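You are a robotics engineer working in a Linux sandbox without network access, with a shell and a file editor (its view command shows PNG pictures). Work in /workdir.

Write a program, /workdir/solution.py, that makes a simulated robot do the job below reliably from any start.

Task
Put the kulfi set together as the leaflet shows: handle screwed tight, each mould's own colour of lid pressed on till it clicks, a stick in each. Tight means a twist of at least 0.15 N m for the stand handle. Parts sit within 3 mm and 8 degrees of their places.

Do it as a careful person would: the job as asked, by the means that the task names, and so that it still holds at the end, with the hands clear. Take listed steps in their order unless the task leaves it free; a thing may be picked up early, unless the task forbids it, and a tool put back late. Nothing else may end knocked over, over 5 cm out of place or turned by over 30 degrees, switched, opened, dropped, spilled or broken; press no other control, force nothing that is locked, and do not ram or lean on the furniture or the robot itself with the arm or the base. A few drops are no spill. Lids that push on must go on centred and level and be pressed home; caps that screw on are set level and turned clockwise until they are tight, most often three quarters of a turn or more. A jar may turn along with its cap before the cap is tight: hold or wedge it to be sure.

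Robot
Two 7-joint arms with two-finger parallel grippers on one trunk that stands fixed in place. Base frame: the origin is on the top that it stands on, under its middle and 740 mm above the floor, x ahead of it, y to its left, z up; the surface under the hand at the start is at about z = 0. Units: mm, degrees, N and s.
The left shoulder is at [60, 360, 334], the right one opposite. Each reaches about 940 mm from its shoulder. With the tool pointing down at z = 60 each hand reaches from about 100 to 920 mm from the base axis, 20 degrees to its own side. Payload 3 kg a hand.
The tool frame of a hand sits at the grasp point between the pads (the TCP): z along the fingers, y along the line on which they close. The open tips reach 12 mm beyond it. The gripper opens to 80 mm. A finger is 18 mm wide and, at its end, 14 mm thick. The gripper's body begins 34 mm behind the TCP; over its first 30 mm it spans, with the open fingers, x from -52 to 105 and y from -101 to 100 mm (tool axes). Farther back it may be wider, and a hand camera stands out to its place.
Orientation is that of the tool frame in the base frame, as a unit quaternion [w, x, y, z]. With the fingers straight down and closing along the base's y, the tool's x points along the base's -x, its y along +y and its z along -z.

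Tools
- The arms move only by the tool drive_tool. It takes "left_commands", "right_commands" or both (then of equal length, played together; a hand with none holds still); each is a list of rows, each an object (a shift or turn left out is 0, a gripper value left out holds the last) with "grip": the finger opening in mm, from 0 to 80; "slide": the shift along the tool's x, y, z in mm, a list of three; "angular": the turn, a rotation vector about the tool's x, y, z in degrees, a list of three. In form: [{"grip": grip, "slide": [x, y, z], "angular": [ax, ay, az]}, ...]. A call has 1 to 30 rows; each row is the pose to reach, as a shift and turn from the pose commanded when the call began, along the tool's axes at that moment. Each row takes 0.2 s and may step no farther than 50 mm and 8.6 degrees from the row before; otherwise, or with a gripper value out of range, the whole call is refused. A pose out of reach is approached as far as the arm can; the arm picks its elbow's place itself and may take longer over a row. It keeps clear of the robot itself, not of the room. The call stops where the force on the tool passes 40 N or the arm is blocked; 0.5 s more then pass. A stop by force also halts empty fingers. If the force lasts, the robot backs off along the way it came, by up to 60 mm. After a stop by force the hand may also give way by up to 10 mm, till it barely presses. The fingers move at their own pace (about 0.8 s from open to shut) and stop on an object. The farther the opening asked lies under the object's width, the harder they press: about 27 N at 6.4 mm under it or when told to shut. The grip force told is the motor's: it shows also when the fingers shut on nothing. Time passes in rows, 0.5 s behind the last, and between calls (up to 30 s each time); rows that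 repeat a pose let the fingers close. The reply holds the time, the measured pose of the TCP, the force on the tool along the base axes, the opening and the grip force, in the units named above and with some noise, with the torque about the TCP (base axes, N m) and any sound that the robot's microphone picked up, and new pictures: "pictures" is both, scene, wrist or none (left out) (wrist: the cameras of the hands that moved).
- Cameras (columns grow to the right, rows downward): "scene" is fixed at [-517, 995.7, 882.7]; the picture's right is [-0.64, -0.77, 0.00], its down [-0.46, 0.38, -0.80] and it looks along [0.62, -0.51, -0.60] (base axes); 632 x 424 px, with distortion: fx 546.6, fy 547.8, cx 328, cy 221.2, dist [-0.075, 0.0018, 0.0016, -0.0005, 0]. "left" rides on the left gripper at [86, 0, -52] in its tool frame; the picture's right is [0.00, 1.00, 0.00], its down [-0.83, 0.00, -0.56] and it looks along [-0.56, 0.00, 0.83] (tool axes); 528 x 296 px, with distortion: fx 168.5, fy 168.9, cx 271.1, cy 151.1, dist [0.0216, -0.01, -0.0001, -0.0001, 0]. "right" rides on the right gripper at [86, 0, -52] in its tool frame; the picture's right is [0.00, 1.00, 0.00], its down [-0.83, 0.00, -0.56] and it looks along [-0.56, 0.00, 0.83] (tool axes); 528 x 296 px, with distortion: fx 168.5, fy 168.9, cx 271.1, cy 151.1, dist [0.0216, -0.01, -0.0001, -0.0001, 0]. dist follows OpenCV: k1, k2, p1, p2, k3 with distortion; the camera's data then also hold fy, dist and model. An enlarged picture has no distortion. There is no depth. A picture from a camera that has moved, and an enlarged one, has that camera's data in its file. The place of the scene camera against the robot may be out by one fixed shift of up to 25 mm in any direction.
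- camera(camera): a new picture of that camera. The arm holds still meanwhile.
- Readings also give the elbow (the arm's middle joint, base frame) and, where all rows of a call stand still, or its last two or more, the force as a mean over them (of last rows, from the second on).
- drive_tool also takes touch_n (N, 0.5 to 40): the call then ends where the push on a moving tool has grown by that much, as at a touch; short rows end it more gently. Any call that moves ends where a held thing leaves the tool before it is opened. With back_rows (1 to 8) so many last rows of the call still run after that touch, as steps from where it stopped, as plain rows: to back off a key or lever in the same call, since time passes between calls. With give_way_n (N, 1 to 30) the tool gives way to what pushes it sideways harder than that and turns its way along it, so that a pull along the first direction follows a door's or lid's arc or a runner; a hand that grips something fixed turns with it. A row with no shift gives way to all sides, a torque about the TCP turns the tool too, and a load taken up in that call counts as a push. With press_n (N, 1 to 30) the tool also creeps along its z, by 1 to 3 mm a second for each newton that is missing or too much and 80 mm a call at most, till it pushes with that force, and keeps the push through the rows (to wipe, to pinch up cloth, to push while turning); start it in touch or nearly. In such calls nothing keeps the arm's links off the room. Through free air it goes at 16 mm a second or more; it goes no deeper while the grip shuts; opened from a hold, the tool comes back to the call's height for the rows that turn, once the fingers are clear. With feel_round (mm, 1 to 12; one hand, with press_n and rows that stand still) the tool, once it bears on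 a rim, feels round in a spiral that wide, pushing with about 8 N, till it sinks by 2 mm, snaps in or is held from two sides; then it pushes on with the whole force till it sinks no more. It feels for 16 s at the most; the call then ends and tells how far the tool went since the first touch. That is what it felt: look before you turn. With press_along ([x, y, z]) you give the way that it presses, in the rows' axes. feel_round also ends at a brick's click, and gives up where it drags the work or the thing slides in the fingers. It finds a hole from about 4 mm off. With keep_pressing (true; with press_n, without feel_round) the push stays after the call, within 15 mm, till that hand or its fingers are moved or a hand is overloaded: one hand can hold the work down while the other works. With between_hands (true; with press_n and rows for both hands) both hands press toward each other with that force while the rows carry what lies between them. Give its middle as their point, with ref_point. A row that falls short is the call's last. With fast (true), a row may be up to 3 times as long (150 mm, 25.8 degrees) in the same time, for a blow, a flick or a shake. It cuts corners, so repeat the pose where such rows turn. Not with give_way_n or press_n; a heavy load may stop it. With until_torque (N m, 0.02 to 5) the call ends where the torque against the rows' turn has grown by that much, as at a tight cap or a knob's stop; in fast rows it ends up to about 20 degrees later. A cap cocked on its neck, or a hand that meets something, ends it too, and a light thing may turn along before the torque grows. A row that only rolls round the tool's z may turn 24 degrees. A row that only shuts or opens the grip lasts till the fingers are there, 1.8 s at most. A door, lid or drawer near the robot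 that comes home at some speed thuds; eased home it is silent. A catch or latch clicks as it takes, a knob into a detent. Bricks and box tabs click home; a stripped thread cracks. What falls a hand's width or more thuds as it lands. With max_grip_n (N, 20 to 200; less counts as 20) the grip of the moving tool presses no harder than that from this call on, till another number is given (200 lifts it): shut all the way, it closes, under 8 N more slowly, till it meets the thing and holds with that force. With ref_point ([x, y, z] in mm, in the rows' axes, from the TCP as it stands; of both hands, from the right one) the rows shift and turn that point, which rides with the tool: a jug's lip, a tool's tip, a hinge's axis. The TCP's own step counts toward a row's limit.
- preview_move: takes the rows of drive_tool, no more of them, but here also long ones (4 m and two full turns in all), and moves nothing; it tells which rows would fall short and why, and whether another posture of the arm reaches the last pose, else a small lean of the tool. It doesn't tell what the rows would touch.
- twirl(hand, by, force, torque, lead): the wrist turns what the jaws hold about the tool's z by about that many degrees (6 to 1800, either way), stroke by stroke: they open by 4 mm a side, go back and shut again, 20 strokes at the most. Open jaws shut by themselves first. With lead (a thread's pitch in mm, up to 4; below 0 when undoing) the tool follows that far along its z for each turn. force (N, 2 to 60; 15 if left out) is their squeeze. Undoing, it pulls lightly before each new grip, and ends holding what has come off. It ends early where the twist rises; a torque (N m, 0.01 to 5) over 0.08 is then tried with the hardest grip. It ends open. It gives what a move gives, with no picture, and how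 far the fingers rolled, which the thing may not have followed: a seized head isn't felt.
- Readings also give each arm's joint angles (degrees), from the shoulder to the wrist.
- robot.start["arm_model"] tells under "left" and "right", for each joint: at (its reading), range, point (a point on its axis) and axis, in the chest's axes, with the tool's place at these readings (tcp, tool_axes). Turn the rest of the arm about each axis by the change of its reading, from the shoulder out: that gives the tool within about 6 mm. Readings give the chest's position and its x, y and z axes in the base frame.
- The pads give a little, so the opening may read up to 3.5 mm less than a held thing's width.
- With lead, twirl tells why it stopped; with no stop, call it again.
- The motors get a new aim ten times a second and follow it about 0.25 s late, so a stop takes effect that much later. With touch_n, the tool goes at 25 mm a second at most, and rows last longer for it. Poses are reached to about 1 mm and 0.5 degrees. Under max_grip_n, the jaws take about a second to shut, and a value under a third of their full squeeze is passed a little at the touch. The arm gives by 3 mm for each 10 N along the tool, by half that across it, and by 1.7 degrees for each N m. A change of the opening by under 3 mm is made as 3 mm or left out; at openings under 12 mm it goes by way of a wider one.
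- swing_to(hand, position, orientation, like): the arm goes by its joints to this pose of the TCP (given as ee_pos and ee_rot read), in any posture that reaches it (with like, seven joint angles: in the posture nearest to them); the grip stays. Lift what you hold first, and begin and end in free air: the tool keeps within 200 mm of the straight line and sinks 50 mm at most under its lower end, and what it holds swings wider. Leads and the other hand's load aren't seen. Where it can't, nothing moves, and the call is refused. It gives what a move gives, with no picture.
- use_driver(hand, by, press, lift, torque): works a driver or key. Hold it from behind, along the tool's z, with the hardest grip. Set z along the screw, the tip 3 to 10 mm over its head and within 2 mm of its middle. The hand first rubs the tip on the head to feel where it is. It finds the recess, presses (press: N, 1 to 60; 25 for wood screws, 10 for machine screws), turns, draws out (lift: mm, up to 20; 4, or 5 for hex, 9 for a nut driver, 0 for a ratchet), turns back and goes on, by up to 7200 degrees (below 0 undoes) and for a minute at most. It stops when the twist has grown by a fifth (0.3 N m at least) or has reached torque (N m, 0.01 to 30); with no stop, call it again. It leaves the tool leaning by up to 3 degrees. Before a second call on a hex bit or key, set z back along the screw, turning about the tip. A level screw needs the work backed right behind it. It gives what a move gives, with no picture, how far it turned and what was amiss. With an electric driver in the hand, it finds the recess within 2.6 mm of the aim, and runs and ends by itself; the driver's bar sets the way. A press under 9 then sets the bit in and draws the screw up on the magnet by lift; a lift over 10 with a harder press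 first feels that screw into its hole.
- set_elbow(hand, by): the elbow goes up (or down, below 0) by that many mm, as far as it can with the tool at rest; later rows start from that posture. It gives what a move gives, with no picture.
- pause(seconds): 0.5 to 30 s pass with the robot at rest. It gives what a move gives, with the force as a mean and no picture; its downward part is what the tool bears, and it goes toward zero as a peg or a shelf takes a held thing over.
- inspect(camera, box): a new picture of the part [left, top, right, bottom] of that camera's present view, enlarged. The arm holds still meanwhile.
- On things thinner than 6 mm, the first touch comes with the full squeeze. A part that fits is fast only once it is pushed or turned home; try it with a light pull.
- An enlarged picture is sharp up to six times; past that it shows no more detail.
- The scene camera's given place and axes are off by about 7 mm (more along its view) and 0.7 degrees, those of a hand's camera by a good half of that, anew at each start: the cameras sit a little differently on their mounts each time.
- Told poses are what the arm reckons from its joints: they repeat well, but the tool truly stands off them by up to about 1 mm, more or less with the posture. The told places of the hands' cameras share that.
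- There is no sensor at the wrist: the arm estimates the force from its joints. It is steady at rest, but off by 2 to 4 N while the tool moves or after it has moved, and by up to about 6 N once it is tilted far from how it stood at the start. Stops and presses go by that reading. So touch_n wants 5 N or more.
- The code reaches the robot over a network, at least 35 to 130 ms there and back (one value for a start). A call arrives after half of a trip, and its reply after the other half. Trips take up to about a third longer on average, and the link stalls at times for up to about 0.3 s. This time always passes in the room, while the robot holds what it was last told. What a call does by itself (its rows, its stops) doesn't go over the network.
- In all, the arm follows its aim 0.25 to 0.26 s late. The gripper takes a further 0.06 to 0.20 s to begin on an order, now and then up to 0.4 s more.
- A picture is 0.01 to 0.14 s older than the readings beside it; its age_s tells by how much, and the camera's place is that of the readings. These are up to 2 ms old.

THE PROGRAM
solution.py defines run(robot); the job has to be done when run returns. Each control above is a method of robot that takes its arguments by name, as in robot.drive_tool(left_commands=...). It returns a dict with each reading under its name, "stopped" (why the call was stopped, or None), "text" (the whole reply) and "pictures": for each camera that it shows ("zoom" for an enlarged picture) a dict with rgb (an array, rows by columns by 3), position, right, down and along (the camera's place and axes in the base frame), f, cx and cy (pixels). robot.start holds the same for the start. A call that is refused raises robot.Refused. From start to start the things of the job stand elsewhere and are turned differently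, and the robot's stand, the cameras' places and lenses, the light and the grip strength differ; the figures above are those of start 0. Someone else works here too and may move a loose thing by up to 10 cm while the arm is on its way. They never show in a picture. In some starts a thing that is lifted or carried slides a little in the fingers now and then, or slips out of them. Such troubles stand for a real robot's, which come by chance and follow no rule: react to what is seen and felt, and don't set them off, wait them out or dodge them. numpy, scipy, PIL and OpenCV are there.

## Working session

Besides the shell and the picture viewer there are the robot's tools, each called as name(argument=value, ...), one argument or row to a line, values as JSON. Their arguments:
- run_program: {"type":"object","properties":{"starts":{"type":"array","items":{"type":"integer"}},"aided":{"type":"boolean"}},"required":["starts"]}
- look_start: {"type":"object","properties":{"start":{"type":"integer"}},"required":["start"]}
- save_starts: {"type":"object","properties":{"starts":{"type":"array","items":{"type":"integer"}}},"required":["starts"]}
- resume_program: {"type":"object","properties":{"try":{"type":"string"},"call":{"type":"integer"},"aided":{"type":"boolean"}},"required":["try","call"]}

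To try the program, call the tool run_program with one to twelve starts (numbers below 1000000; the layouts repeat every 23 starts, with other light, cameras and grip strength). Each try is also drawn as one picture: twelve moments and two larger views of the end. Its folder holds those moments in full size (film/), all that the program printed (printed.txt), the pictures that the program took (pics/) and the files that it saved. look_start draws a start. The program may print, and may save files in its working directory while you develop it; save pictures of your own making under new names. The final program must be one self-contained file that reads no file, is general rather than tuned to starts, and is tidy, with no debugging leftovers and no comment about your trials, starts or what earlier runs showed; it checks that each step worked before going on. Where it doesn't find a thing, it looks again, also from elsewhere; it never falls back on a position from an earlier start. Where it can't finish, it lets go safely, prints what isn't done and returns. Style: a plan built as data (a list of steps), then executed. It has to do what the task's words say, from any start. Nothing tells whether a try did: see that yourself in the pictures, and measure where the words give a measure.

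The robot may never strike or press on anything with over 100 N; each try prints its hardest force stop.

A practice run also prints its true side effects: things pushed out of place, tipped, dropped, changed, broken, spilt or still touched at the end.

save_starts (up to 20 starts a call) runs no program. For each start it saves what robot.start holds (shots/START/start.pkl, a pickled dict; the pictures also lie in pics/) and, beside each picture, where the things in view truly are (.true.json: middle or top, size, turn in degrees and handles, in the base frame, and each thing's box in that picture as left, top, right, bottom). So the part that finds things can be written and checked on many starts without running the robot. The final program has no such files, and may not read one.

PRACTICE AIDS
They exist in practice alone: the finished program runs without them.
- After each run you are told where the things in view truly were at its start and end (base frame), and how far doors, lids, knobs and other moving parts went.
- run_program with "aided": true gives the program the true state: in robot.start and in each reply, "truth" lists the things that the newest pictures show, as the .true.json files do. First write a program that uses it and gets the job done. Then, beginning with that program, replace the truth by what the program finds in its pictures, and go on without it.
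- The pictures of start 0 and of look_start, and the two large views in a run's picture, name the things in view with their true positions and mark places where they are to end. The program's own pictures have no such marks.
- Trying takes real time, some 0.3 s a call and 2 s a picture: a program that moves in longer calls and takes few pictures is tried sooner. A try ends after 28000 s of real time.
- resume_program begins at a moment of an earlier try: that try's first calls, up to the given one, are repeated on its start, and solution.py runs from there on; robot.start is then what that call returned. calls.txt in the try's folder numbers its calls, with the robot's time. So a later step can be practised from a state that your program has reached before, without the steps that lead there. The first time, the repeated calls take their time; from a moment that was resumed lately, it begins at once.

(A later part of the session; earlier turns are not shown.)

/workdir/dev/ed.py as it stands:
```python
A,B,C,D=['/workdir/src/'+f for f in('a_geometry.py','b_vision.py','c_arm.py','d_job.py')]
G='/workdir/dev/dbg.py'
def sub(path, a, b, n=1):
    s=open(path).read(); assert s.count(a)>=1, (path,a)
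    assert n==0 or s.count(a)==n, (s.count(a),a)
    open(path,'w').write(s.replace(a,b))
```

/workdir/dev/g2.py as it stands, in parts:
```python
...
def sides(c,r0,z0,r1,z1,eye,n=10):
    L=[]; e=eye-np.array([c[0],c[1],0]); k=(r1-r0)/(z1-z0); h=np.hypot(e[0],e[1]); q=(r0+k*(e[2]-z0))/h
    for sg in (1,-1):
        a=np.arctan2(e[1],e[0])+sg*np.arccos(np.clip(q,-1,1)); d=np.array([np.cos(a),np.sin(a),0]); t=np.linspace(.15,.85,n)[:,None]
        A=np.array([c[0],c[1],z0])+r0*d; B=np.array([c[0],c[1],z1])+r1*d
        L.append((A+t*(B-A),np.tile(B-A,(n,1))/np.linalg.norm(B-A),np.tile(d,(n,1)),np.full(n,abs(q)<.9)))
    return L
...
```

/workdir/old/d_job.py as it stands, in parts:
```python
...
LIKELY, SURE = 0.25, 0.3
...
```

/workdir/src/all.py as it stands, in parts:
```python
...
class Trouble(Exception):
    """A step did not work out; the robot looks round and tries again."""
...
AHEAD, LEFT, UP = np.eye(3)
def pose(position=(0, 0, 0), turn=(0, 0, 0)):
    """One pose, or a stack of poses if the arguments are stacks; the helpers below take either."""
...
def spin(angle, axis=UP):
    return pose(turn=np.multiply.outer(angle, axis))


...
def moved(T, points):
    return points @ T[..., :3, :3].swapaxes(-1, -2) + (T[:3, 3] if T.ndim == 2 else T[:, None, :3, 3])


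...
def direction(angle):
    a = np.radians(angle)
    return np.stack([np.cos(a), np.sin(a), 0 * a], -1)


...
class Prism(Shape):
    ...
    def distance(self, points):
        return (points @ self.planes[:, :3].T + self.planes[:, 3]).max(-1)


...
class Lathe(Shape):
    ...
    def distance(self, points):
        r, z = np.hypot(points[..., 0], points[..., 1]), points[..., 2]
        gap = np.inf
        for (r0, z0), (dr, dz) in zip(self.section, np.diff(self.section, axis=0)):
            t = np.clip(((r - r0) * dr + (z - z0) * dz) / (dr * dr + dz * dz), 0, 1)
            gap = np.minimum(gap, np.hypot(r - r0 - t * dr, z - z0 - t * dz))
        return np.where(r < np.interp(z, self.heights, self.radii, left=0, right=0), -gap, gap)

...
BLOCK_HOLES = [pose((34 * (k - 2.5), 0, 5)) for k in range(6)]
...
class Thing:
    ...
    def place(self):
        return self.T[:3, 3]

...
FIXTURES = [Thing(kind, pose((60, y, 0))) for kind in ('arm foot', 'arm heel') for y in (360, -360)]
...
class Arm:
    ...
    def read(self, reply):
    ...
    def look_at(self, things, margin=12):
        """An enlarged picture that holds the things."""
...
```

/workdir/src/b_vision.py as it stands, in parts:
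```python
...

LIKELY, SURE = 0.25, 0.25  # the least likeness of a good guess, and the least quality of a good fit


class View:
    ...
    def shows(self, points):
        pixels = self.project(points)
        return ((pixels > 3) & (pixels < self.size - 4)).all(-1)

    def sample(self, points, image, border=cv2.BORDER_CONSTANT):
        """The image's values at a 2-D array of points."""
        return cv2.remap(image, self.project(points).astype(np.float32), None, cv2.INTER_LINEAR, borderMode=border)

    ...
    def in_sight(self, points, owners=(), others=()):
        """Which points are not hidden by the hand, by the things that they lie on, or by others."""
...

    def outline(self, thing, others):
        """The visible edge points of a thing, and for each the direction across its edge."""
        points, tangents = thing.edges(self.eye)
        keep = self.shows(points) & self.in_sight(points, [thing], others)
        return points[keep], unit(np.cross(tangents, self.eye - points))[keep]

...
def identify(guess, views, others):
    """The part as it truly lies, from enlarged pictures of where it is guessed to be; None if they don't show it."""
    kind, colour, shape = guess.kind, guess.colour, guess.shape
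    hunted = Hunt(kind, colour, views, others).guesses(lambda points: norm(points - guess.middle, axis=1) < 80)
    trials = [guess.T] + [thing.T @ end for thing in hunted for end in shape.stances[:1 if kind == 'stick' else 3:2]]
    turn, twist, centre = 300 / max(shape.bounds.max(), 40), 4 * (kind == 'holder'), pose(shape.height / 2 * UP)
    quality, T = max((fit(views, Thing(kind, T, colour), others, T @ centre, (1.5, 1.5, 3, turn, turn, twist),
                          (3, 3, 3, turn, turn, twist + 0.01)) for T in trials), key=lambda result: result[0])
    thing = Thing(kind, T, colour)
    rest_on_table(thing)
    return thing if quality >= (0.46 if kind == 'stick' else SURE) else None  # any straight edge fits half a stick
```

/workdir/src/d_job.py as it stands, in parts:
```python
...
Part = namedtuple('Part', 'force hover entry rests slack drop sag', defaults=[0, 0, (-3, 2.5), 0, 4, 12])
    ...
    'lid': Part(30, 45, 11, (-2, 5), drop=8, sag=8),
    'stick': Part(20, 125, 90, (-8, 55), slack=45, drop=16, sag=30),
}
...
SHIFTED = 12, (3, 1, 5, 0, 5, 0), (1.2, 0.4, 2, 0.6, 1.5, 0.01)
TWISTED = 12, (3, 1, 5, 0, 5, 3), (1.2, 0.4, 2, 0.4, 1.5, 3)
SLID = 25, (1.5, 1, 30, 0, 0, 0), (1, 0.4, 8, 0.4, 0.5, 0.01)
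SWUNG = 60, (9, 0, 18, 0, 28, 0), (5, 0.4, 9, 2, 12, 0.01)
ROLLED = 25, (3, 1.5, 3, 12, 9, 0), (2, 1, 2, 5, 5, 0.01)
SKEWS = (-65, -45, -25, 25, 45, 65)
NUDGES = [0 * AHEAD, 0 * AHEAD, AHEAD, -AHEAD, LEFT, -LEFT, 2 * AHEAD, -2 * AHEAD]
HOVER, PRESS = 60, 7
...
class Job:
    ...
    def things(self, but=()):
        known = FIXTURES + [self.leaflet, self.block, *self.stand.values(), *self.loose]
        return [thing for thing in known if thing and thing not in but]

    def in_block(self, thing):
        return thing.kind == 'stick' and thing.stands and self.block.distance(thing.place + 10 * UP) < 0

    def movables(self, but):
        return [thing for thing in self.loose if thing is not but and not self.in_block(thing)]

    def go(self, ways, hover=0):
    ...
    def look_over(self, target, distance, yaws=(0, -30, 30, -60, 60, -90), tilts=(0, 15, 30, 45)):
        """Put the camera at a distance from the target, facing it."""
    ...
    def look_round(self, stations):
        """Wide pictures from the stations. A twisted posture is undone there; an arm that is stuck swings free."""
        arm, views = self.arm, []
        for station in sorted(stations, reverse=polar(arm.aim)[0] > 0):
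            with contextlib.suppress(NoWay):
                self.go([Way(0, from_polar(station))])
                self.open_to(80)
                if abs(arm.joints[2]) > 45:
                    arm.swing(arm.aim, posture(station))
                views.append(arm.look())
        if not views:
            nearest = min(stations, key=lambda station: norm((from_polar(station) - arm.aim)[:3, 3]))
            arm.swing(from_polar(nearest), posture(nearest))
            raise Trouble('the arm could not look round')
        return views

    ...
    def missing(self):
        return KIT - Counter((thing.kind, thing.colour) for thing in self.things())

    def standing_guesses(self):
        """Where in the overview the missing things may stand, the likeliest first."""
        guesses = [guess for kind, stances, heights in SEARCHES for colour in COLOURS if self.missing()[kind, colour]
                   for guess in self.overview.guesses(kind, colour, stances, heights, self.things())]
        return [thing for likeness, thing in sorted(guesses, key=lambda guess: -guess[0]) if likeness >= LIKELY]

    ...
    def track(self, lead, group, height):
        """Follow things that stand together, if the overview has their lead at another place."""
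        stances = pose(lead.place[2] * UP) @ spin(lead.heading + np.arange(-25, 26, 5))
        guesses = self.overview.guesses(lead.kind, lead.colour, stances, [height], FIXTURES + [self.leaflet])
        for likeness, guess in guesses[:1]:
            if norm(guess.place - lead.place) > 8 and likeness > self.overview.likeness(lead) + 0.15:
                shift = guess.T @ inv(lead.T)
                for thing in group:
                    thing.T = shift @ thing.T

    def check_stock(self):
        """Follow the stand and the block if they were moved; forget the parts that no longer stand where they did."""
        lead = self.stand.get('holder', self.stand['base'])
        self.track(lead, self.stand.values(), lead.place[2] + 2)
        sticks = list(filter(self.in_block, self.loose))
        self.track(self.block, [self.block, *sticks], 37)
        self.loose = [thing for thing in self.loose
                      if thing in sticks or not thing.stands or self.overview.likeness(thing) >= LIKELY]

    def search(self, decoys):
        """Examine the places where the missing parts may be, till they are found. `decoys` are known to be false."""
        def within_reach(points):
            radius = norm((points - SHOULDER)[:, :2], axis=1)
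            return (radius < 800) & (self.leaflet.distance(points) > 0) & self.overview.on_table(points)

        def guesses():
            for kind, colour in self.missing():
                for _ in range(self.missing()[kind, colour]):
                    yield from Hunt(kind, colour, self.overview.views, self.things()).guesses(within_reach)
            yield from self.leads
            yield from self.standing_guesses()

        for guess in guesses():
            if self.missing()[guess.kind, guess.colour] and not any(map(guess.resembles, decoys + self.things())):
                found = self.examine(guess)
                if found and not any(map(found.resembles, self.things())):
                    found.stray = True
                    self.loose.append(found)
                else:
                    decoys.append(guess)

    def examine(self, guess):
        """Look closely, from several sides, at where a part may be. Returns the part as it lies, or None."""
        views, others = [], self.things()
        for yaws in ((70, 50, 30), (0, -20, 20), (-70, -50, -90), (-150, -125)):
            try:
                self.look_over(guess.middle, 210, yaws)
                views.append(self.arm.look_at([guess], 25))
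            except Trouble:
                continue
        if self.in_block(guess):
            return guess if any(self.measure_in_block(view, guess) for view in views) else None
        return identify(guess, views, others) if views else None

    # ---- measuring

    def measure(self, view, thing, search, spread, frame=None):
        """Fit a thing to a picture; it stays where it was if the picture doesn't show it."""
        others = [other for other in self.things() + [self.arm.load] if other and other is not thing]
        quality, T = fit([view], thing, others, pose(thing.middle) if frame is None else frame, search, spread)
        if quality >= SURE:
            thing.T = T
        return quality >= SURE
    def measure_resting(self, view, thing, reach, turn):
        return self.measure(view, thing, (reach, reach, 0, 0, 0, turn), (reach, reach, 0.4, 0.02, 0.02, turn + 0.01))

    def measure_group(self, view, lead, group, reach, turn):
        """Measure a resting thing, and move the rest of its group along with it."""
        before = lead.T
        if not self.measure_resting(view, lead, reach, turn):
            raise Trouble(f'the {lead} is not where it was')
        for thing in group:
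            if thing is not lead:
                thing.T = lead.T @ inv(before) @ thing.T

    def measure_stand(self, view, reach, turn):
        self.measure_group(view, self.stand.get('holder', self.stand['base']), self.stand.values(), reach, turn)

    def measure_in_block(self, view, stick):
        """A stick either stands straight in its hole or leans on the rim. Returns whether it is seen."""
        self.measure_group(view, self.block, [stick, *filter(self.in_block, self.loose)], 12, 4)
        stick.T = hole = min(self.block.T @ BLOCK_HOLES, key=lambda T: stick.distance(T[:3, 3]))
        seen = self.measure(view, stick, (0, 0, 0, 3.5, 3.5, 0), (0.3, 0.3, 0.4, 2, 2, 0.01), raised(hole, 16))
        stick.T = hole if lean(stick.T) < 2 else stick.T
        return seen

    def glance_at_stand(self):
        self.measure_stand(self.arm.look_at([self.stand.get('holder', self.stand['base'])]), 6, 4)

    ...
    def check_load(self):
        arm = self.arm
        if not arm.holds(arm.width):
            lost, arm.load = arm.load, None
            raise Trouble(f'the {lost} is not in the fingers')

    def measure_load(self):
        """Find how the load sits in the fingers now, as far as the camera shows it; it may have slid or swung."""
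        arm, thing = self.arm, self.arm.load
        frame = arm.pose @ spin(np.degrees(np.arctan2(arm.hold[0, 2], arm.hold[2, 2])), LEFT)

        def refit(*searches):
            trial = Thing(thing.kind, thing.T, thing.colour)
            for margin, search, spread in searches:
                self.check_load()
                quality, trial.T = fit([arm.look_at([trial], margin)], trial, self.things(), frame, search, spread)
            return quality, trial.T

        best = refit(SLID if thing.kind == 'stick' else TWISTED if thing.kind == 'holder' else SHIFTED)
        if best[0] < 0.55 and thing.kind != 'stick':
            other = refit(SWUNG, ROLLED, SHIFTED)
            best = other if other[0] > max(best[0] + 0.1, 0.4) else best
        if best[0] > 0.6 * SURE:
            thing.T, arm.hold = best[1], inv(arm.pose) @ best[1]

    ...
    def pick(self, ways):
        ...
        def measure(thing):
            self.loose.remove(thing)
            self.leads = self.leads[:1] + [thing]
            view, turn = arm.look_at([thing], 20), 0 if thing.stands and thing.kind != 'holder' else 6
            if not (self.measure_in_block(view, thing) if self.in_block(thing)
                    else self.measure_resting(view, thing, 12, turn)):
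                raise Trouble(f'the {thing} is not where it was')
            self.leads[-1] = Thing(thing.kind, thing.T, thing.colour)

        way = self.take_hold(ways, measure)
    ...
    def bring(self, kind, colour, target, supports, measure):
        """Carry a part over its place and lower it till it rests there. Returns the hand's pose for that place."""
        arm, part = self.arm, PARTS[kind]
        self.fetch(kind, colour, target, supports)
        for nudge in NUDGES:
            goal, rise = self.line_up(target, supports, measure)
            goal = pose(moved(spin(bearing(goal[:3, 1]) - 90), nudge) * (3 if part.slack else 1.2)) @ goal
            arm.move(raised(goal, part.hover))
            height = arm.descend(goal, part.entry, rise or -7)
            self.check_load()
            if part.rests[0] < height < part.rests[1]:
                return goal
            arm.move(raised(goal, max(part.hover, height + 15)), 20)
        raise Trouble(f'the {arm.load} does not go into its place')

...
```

```bash
cd /workdir && python3 - <<'E'
import sys; sys.path.insert(0,'/workdir/dev')
from ed import *
sub(B, '''    def outline(self, thing, others):''', '''    def shade(self, stick):
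        """The brightness at the mouth of a stick's hole against that round it; not a number if it is hidden."""
        mouth = moved(stick.T, 33 * UP)
        if not (self.shows(mouth) and self.in_sight(mouth[None]).all()):
            return np.nan
        circles = mouth + np.multiply.outer((1.5, 10), direction(np.arange(0, 360, 30)))
        inner, outer = np.median(self.sample(circles, self.image).mean(-1), 1)
        return inner / (outer + 1)

    def outline(self, thing, others):''')
sub(B, "LIKELY, SURE = 0.25, 0.25  # the least likeness of a good guess, and the least quality of a good fit\n",
       "LIKELY, SURE = 0.25, 0.25  # the least likeness of a good guess, and the least quality of a good fit\nEMPTY = 0.25  # a hole of a lower shade than this has no stick in it\n")
s=open(D).read()
a=s.index("    def measure_group("); b=s.index("    def glance_at_stand(")
s=s[:a]+'''    def measure_group(self, view, lead, group, reach, turn):
        """Measure a resting thing, and move the rest of its group along with it."""
        before, seen = lead.T, self.measure_resting(view, lead, reach, turn)
        for thing in group:
            if thing is not lead:
                thing.T = lead.T @ inv(before) @ thing.T
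        return seen

    def measure_block(self, view):
        return self.measure_group(view, self.block, self.sticks_in_block(), 12, 4)

    def measure_stand(self, view, reach, turn):
        if not self.measure_group(view, self.stand.get('holder', self.stand['base']), self.stand.values(), reach, turn):
            raise Trouble('the stand is not where it was')

'''+s[b:]
a=s.index("    def examine("); b=s.index("    # ---- measuring")
s=s[:a]+'''    def views_of(self, thing):
        """Enlarged pictures of a thing's place from several sides."""
        views = []
        for yaws in ((70, 50, 30), (0, -20, 20), (-70, -50, -90), (-150, -125)):
            with contextlib.suppress(Trouble):
                self.look_over(thing.middle, 210, yaws)
                views.append(self.arm.look_at([thing], 25))
        return views

    def look_in_block(self):
        """Take stock of sticks that have slid back into their holes."""
        views = list(filter(self.measure_block, self.views_of(self.block)))
        for stick in (Thing('stick', T, 'wood') for T in self.block.T @ BLOCK_HOLES):
            shades = np.array([view.shade(stick) for view in views])
            if (shades > EMPTY).any() and not (shades < EMPTY).any() and not any(map(stick.resembles, self.loose)):
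                self.loose.append(stick)

'''+s[b:]
open(D,'w').write(s)
sub(D, '''            yield from self.leads
            yield from self.standing_guesses()

''', '''            yield from self.leads
            yield from self.standing_guesses()

        if self.missing()['stick', 'wood']:
            self.look_in_block()
''')
sub(D, "found = self.examine(guess)", "found = identify(guess, self.views_of(guess), self.things())")
sub(B, '''    kind, colour, shape = guess.kind, guess.colour, guess.shape
    hunted''', '''    if not views:
        return None
    kind, colour, shape = guess.kind, guess.colour, guess.shape
    hunted''')
sub(D, '''    def in_block(self, thing):
        return thing.kind == 'stick' and thing.stands and self.block.distance(thing.place + 10 * UP) < 0

    def movables(self, but):
        return [thing for thing in self.loose if thing is not but and not self.in_block(thing)]
''', '''    def sticks_in_block(self):
        return [thing for thing in self.loose if thing.kind == 'stick' and not thing.stray]

    def movables(self, but):
        return [thing for thing in self.loose if thing not in [but, *self.sticks_in_block()]]
''')
sub(D, "        sticks = list(filter(self.in_block, self.loose))\n", "        sticks = self.sticks_in_block()\n")
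sub(D, '''            self.loose.remove(thing)
            self.leads = self.leads[:1] + [thing]
            view, turn = arm.look_at([thing], 20), 0 if thing.stands and thing.kind != 'holder' else 6
            if not (self.measure_in_block(view, thing) if self.in_block(thing)
                    else self.measure_resting(view, thing, 12, turn)):
                raise Trouble(f'the {thing} is not where it was')
            self.leads[-1] = Thing(thing.kind, thing.T, thing.colour)
''', '''            view = arm.look_at([thing], 20)
            if thing in self.sticks_in_block():
                seen = self.measure_block(view) and not view.shade(thing) < EMPTY
            else:
                seen = self.measure_resting(view, thing, 12, 0 if thing.stands and thing.kind != 'holder' else 6)
                self.leads = self.leads[:1] + [Thing(thing.kind, thing.T, thing.colour)]
            self.loose.remove(thing)
            if not seen:
                raise Trouble(f'the {thing} is not where it was')
''')
sub(D, '''        stances = pose(lead.place[2] * UP) @ spin(lead.heading + np.arange(-25, 26, 5))
        guesses = self.overview.guesses(lead.kind, lead.colour, stances, [height], FIXTURES + [self.leaflet])
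''', '''        stances = pose(lead.place[2] * UP) @ spin(lead.heading + np.arange(-25, 26, 5))
        heights = [lead.place[2] + height]
        guesses = self.overview.guesses(lead.kind, lead.colour, stances, heights, FIXTURES + [self.leaflet])
''')
sub(D, '''        lead = self.stand.get('holder', self.stand['base'])
        self.track(lead, self.stand.values(), lead.place[2] + 2)
''', '''        self.track(self.stand.get('holder', self.stand['base']), self.stand.values(), 2)
''')
# held sticks are not refitted
sub(D, "SLID = 25, (1.5, 1, 30, 0, 0, 0), (1, 0.4, 8, 0.4, 0.5, 0.01)\n", "")
sub(D, '''        best = refit(SLID if thing.kind == 'stick' else TWISTED if thing.kind == 'holder' else SHIFTED)
        if best[0] < 0.55 and thing.kind != 'stick':
''', '''        if thing.kind == 'stick':  # it is seen end on, and sliding along itself does not move its tip off the hole
            return self.check_load()
        best = refit(TWISTED if thing.kind == 'holder' else SHIFTED)
        if best[0] < 0.55:
''')
sub(D, "NUDGES = [0 * AHEAD, 0 * AHEAD, AHEAD, -AHEAD, LEFT, -LEFT, 2 * AHEAD, -2 * AHEAD]", "NUDGES = [0 * AHEAD, AHEAD, -AHEAD, 0 * AHEAD, LEFT, -LEFT]")
sub(D, "        for nudge in NUDGES:\n", "        for nudge in 3 * np.array(NUDGES[:3]) if kind == 'stick' else 1.2 * np.array(NUDGES):\n")
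sub(D, "nudge) * (3 if part.slack else 1.2)) @ goal", "nudge)) @ goal")
sub(D, "if part.rests[0] < height < part.rests[1]:", "if part.rests[0] < height < max(part.rests[1], rise + 2):")
sub(D, "Part(20, 125, 90, (-8, 55), slack=45", "Part(20, 125, 90, (-8, 38), slack=45")
E
sed -n '/    def bring(/,/    def leave/p' src/d_job.py; dev/build 99
```

```text
    def bring(self, kind, colour, target, supports, measure):
        """Carry a part over its place and lower it till it rests there. Returns the hand's pose for that place."""
        arm, part = self.arm, PARTS[kind]
        self.fetch(kind, colour, target, supports)
        for nudge in 3 * np.array(NUDGES[:3]) if kind == 'stick' else 1.2 * np.array(NUDGES):
            goal, rise = self.line_up(target, supports, measure)
            goal = pose(moved(spin(bearing(goal[:3, 1]) - 90), nudge)) @ goal
            arm.move(raised(goal, part.hover))
            height = arm.descend(goal, part.entry, rise or -7)
            self.check_load()
            if part.rests[0] < height < max(part.rests[1], rise + 2):
                return goal
            arm.move(raised(goal, max(part.hover, height + 15)), 20)
        raise Trouble(f'the {arm.load} does not go into its place')

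    def leave(self, key, target):
1772 src/all.py
```

```bash
cd /workdir && wc -l src/*.py && cat src/a_geometry.py
```

```text
   321 src/a_geometry.py
  1772 src/all.py
   370 src/b_vision.py
   291 src/c_arm.py
   790 src/d_job.py
  3544 total
"""Put the kulfi set together as its leaflet shows.

The left arm does the work and its camera does the looking; the right arm is lifted out of the way.
Things are found by colour in wide pictures, then measured by fitting their edges in enlarged ones.
Lengths are in mm, angles in degrees, forces in N; a pose is a 4 x 4 matrix in the base frame.
"""
import contextlib
import functools
import itertools
from collections import Counter, namedtuple

import cv2
import numpy as np
from numpy.linalg import inv, norm
from scipy.ndimage import gaussian_filter1d
from scipy.optimize import least_squares
from scipy.spatial import ConvexHull
from scipy.spatial.transform import Rotation


class Trouble(Exception):
    """A step did not work out; the robot looks round and tries again."""


class NoWay(Trouble):
    """The arm cannot get to where it is wanted, and has not moved."""


# ---------------------------------------------------------------------------------------- poses

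AHEAD, LEFT, UP = np.eye(3)


def pose(position=(0, 0, 0), turn=(0, 0, 0)):
    """One pose, or a stack of poses if the arguments are stacks; the helpers below take either."""
    position, turn = np.broadcast_arrays(position, turn)
    T = np.zeros(position.shape[:-1] + (4, 4))
    T[..., :3, :3] = Rotation.from_rotvec(turn.astype(float), degrees=True).as_matrix()
    T[..., :3, 3], T[..., 3, 3] = position, 1
    return T


def spin(angle, axis=UP):
    return pose(turn=np.multiply.outer(angle, axis))


def raised(T, height):
    return pose(np.multiply.outer(height, UP)) @ T


def moved(T, points):
    return points @ T[..., :3, :3].swapaxes(-1, -2) + (T[:3, 3] if T.ndim == 2 else T[:, None, :3, 3])


def unit(v):
    return v / (norm(v, axis=-1, keepdims=True) + 1e-9)


def direction(angle):
    a = np.radians(angle)
    return np.stack([np.cos(a), np.sin(a), 0 * a], -1)


def bearing(v):
    return np.degrees(np.arctan2(v[..., 1], v[..., 0]))


def wrapped(angle, middle=0.0, period=360.0):
    return (angle - middle + period / 2) % period + middle - period / 2


def lean(T):
    """The angle between the pose's z axis and the vertical."""
    return np.degrees(np.arccos(np.clip(T[2, 2], -1, 1)))


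def upright(T):
    """The pose at the same place and heading, with its z axis straight up."""
    return pose(T[:3, 3], (0, 0, bearing(T[:3, 0])))


def ramp(x, low, high):
    return np.clip((x - low) / (high - low), 0, 1)


def disc(radius):
    return cv2.getStructuringElement(cv2.MORPH_ELLIPSE, (2 * int(radius) + 1,) * 2)


# --------------------------------------------------------------------------------------- shapes

def ring(radius, z, centre=(0, 0, 0), start=0, span=360):
    """Points on a level arc, and the arc's direction at each."""
    count = int(np.clip(radius * span / 130, 20, 72))
    angles = start + span * (np.arange(count) + 0.5) / count
    return np.add(centre, (0, 0, z)) + radius * direction(angles), direction(angles + 90)


class Shape:
    """A solid in its own frame: `distance` is below zero inside, `bounds` are two opposite corners."""

    def outward(self, points):
        return unit(np.stack([self.distance(points + e) - self.distance(points - e) for e in 0.01 * np.eye(3)], -1))

    def surface(self, spacing, margin=0.0):
        """Points about `spacing` apart and `margin` outside the solid, in no order."""
        axes = [np.arange(low - margin - 0.47 * spacing, high + margin + spacing, spacing)
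                for low, high in self.bounds.T]
        points = np.stack(np.meshgrid(*axes), -1).reshape(-1, 3)
        points = points[abs(self.distance(points) - margin - spacing / 3) < 0.57 * spacing]
        for _ in range(3):
            points = points - (self.distance(points) - margin)[:, None] * self.outward(points)
        return np.random.default_rng(0).permutation(points)

    def skin(self):
        return self.surface(3)


class Prism(Shape):
    """A convex outline in the x-z plane, drawn out from y0 to y1."""

    def __init__(self, outline, y0, y1):
        self.corners = np.array([(x, y, z) for x, z in outline for y in (y0, y1)], float)
        self.planes = np.unique(ConvexHull(self.corners).equations.round(6), axis=0)
        self.bounds = np.array([self.corners.min(0), self.corners.max(0)])

    def distance(self, points):
        return (points @ self.planes[:, :3].T + self.planes[:, 3]).max(-1)


def box(x0, x1, y0, y1, z0, z1):
    return Prism([(x0, z0), (x1, z0), (x1, z1), (x0, z1)], y0, y1)


class Lathe(Shape):
    """A round solid from its (radius, z) profile, with the rings and walls that show as edges."""

    def __init__(self, profile, rings=(), walls=()):
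        self.radii, self.heights = np.array(profile, float).T
        self.section = np.array([(0, profile[0][1]), *profile, (0, profile[-1][1])], float)
        self.radius, self.height = self.radii.max(), self.heights[-1]
        self.bounds = np.array([(-self.radius, -self.radius, 0), (self.radius, self.radius, self.height)])
        self.rings, self.walls = list(rings), [(profile[k], profile[k + 1]) for k in walls]

    def distance(self, points):
        r, z = np.hypot(points[..., 0], points[..., 1]), points[..., 2]
        gap = np.inf
        for (r0, z0), (dr, dz) in zip(self.section, np.diff(self.section, axis=0)):
            t = np.clip(((r - r0) * dr + (z - z0) * dz) / (dr * dr + dz * dz), 0, 1)
            gap = np.minimum(gap, np.hypot(r - r0 - t * dr, z - z0 - t * dz))
        return np.where(r < np.interp(z, self.heights, self.radii, left=0, right=0), -gap, gap)

    def stances(self):
        """How it can rest over the origin: upright, on its side with its top towards x, and upside down."""
        slope = np.degrees(np.arctan2(self.radius - self.radii[0], self.heights[self.radii.argmax()]))
        return [pose(), pose((-self.height / 2, 0, self.radii[0]), (0, 90 - slope, 0)),
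                pose(self.height * UP, (0, 180, 0))]

    def edges(self, eye):
        """Edge points and edge directions for a camera at `eye`."""
        lines = list(self.rings)
        for (r0, z0), (r1, z1) in self.walls:
            grazing = (r0 + (r1 - r0) / (z1 - z0) * (eye[2] - z0)) / np.hypot(eye[0], eye[1])
            if abs(grazing) < 0.9:
                t = np.linspace(0.08, 0.92, int(np.clip((z1 - z0) / 4, 3, 20)))[:, None]
                for side in (-1, 1):
                    out = direction(bearing(eye) + side * np.degrees(np.arccos(grazing)))
                    a, b = r0 * out + (0, 0, z0), r1 * out + (0, 0, z1)
                    lines.append((a + t * (b - a), unit(b - a) + 0 * t))
        return [np.concatenate(column) for column in zip(*lines)]


SEATS = [56 * direction(60.0 * k) for k in range(6)]


class Holder(Lathe):
    """A hub on a plate of six rings."""

    def __init__(self):
        rings = [ring(14, 22)]
        for k, seat in enumerate(SEATS):
            rings += [ring(17.15, 4, seat), ring(30.1, 4, seat, 60 * k - 85, 170)]
        super().__init__([(14, 0), (14, 22)], rings)
        self.radius = 86.1
        self.bounds[:, :2] = [[-self.radius], [self.radius]]

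    def distance(self, points):
        x, y, z = np.moveaxis(points, -1, 0)
        to_seat = np.min([np.hypot(x - seat[0], y - seat[1]) for seat in SEATS], 0)
        in_plan = np.maximum(np.minimum(to_seat - 30.1, np.hypot(x, y) - 45), 17.15 - to_seat)
        return np.minimum(np.maximum(in_plan, abs(z - 2) - 2), super().distance(points))


BLOCK_HOLES = [pose((34 * (k - 2.5), 0, 5)) for k in range(6)]


class Block(Prism):
    """The bar that the sticks stand in."""

    def __init__(self):
        super().__init__([(-107, 0), (107, 0), (107, 38), (-107, 38)], -25, 25)

    def edges(self, eye):
        lines = [ring(3.8, 33, hole[:3, 3]) for hole in BLOCK_HOLES]
        corners = np.array([(-107, -25, 38), (107, -25, 38), (107, 25, 38), (-107, 25, 38)])
        for a, b in zip(corners, np.roll(corners, 1, 0)):
            t = np.linspace(0.03, 0.97, int(norm(b - a) / 4))[:, None]
            lines.append((a + t * (b - a), unit(b - a) + 0 * t))
        return [np.concatenate(column) for column in zip(*lines)]


SHAPES = {
    'base': Lathe([(77.8, 0), (77.8, 4.7), (10.5, 4.7), (10.5, 44), (7.5, 44), (7.5, 60), (3, 65), (3, 74)],
                  [ring(77.8, 4.7, start=a, span=120) for a in (0, 120, 240)]
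                  + [ring(15, 10.5, seat) for seat in SEATS]),
    'holder': Holder(),
    'handle': Lathe([(13.5, 0), (13.5, 11), (6.1, 17), (6.1, 67), (15, 72.5), (15, 86), (13.3, 88)],
                    [ring(13.5, 0.1), ring(13.5, 11), ring(15, 72.5), ring(14.6, 87)], [0, 2, 4]),
    'mould': Lathe([(13.4, 0), (19, 85)], [ring(13.4, 0), ring(19, 85), ring(17.2, 85)], [0]),
    'lid': Lathe([(21.9, 0), (21.9, 13), (6.8, 13), (6.8, 19.2)],
                 [ring(21.9, 0), ring(19.4, 0), ring(21.9, 13), ring(6.8, 19.2), ring(5.1, 19.2)], [0]),
    'stick': Lathe([(3, 0), (3, 125)], [ring(2.3, 0), ring(3, 0.9), ring(3, 124.1), ring(2.3, 125)], [0]),
    'block': Block(),
    'leaflet': Prism([(0, 0), (143, 280), (260, 280), (260, 0)], -220, 220),
    'leaflet foot': box(0, 40, -208, 208, 0, 10),
    'arm foot': Lathe([(95, 0), (95, 125), (70, 150), (70, 330)]),
    'arm heel': Prism([(-155, 0), (-155, 70), (-70, 130), (-30, 130), (-30, 0)], -85, 85),
    'pole': Lathe([(50, 0), (50, 42), (45, 58), (22, 60), (22, 84), (16, 104), (16, 700)]),
    'pole bar': box(-60, 71, -26, 26, 84, 104),
    'pole socket': box(-117, -50, -32, 32, 84, 122),
}


class Thing:
    def __init__(self, kind, T, colour=None):
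        self.kind, self.T, self.colour, self.shape = kind, T, colour, SHAPES[kind]
        self.stray = False  # whether it has left the place where it was laid out

    def __str__(self):
        return f'{self.colour} {self.kind}' if self.kind in ('mould', 'lid') else self.kind

    @property
    def place(self):
        return self.T[:3, 3]

    @property
    def middle(self):
        return moved(self.T, self.shape.bounds.mean(0))

    @property
    def top(self):
        return moved(self.T, self.shape.height * UP)

    @property
    def heading(self):
        """The bearing of its x axis or, if it lies on its side, of its top end."""
        return bearing(self.T[:3, 2 if 45 < lean(self.T) < 135 else 0])

    @property
    def stands(self):
        """Whether it is upright on the table or in the block."""
        return lean(self.T) < 6 and self.place[2] < 7

    @property
    def skin(self):
        return moved(self.T, self.shape.skin)

    def resembles(self, other):
        return (self.kind, self.colour) == (other.kind, other.colour) and norm(self.middle - other.middle) < 15

    def distance(self, points):
        return self.shape.distance(moved(inv(self.T), points))

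    def edges(self, eye):
        points, tangents = self.shape.edges(moved(inv(self.T), eye))
        return moved(self.T, points), tangents @ self.T[:3, :3].T


SHOULDER = np.array([60.0, 360.0, 334.0])
FIXTURES = [Thing(kind, pose((60, y, 0))) for kind in ('arm foot', 'arm heel') for y in (360, -360)]
FIXTURES += [Thing(kind, pose()) for kind in ('pole', 'pole bar', 'pole socket')]
PALM = [Prism([(-17, -34), (17, -34), (22, -60), (30, -90), (30, -110), (-30, -110), (-30, -90), (-22, -60)],
              -101, 101),
        box(-52, -28, -15, 15, -82, -42), box(-50, 50, -50, 50, -265, -110)]
CAMERA = Prism([(70, -55), (88, -43), (107, -70), (88, -95), (30, -105), (30, -88)], -15, 15)
EYE = np.array([86.0, 0.0, -52.0])


@functools.lru_cache(None)
def fingers(gap):
    """The two fingers in the tool's frame."""
    return [box(-9, 9, side * gap / 2, side * (gap / 2 + thick), top, bottom)
            for side in (-1, 1) for thick, top, bottom in ((14.5, -9, 11.5), (20, -17, -9), (26, -34, -17))]


@functools.lru_cache(None)
def hand_skin(gap):
    """Points on the fingers and a little outside the rest of the hand, in the tool's frame."""
    body = [solid.surface(spacing, 3) for solid, spacing in zip(PALM + [CAMERA], (6, 6, 16, 6))]
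    return np.concatenate([finger.surface(5) for finger in fingers(gap)] + body)


def distance_to(solids, points):
    return functools.reduce(np.minimum, (solid.distance(points) for solid in solids), np.inf)


def overlaps(thing, others):
    return np.min(distance_to(others, thing.skin[:300])) < -5 or any(map(thing.resembles, others))


def rest_on_table(thing):
    """If the thing is seen very nearly in one of its stances on the table, take it to be exactly so."""
    for stance in thing.shape.stances:
        turned = Thing(thing.kind, spin(thing.heading - Thing(thing.kind, stance).heading) @ stance)
        shift = thing.middle - turned.middle
        if abs(lean(stance) - lean(thing.T)) < 230 / max(thing.shape.height, 30) and abs(shift[2]) < 2.5:
            thing.T = pose(shift * (1, 1, 0)) @ turned.T
```

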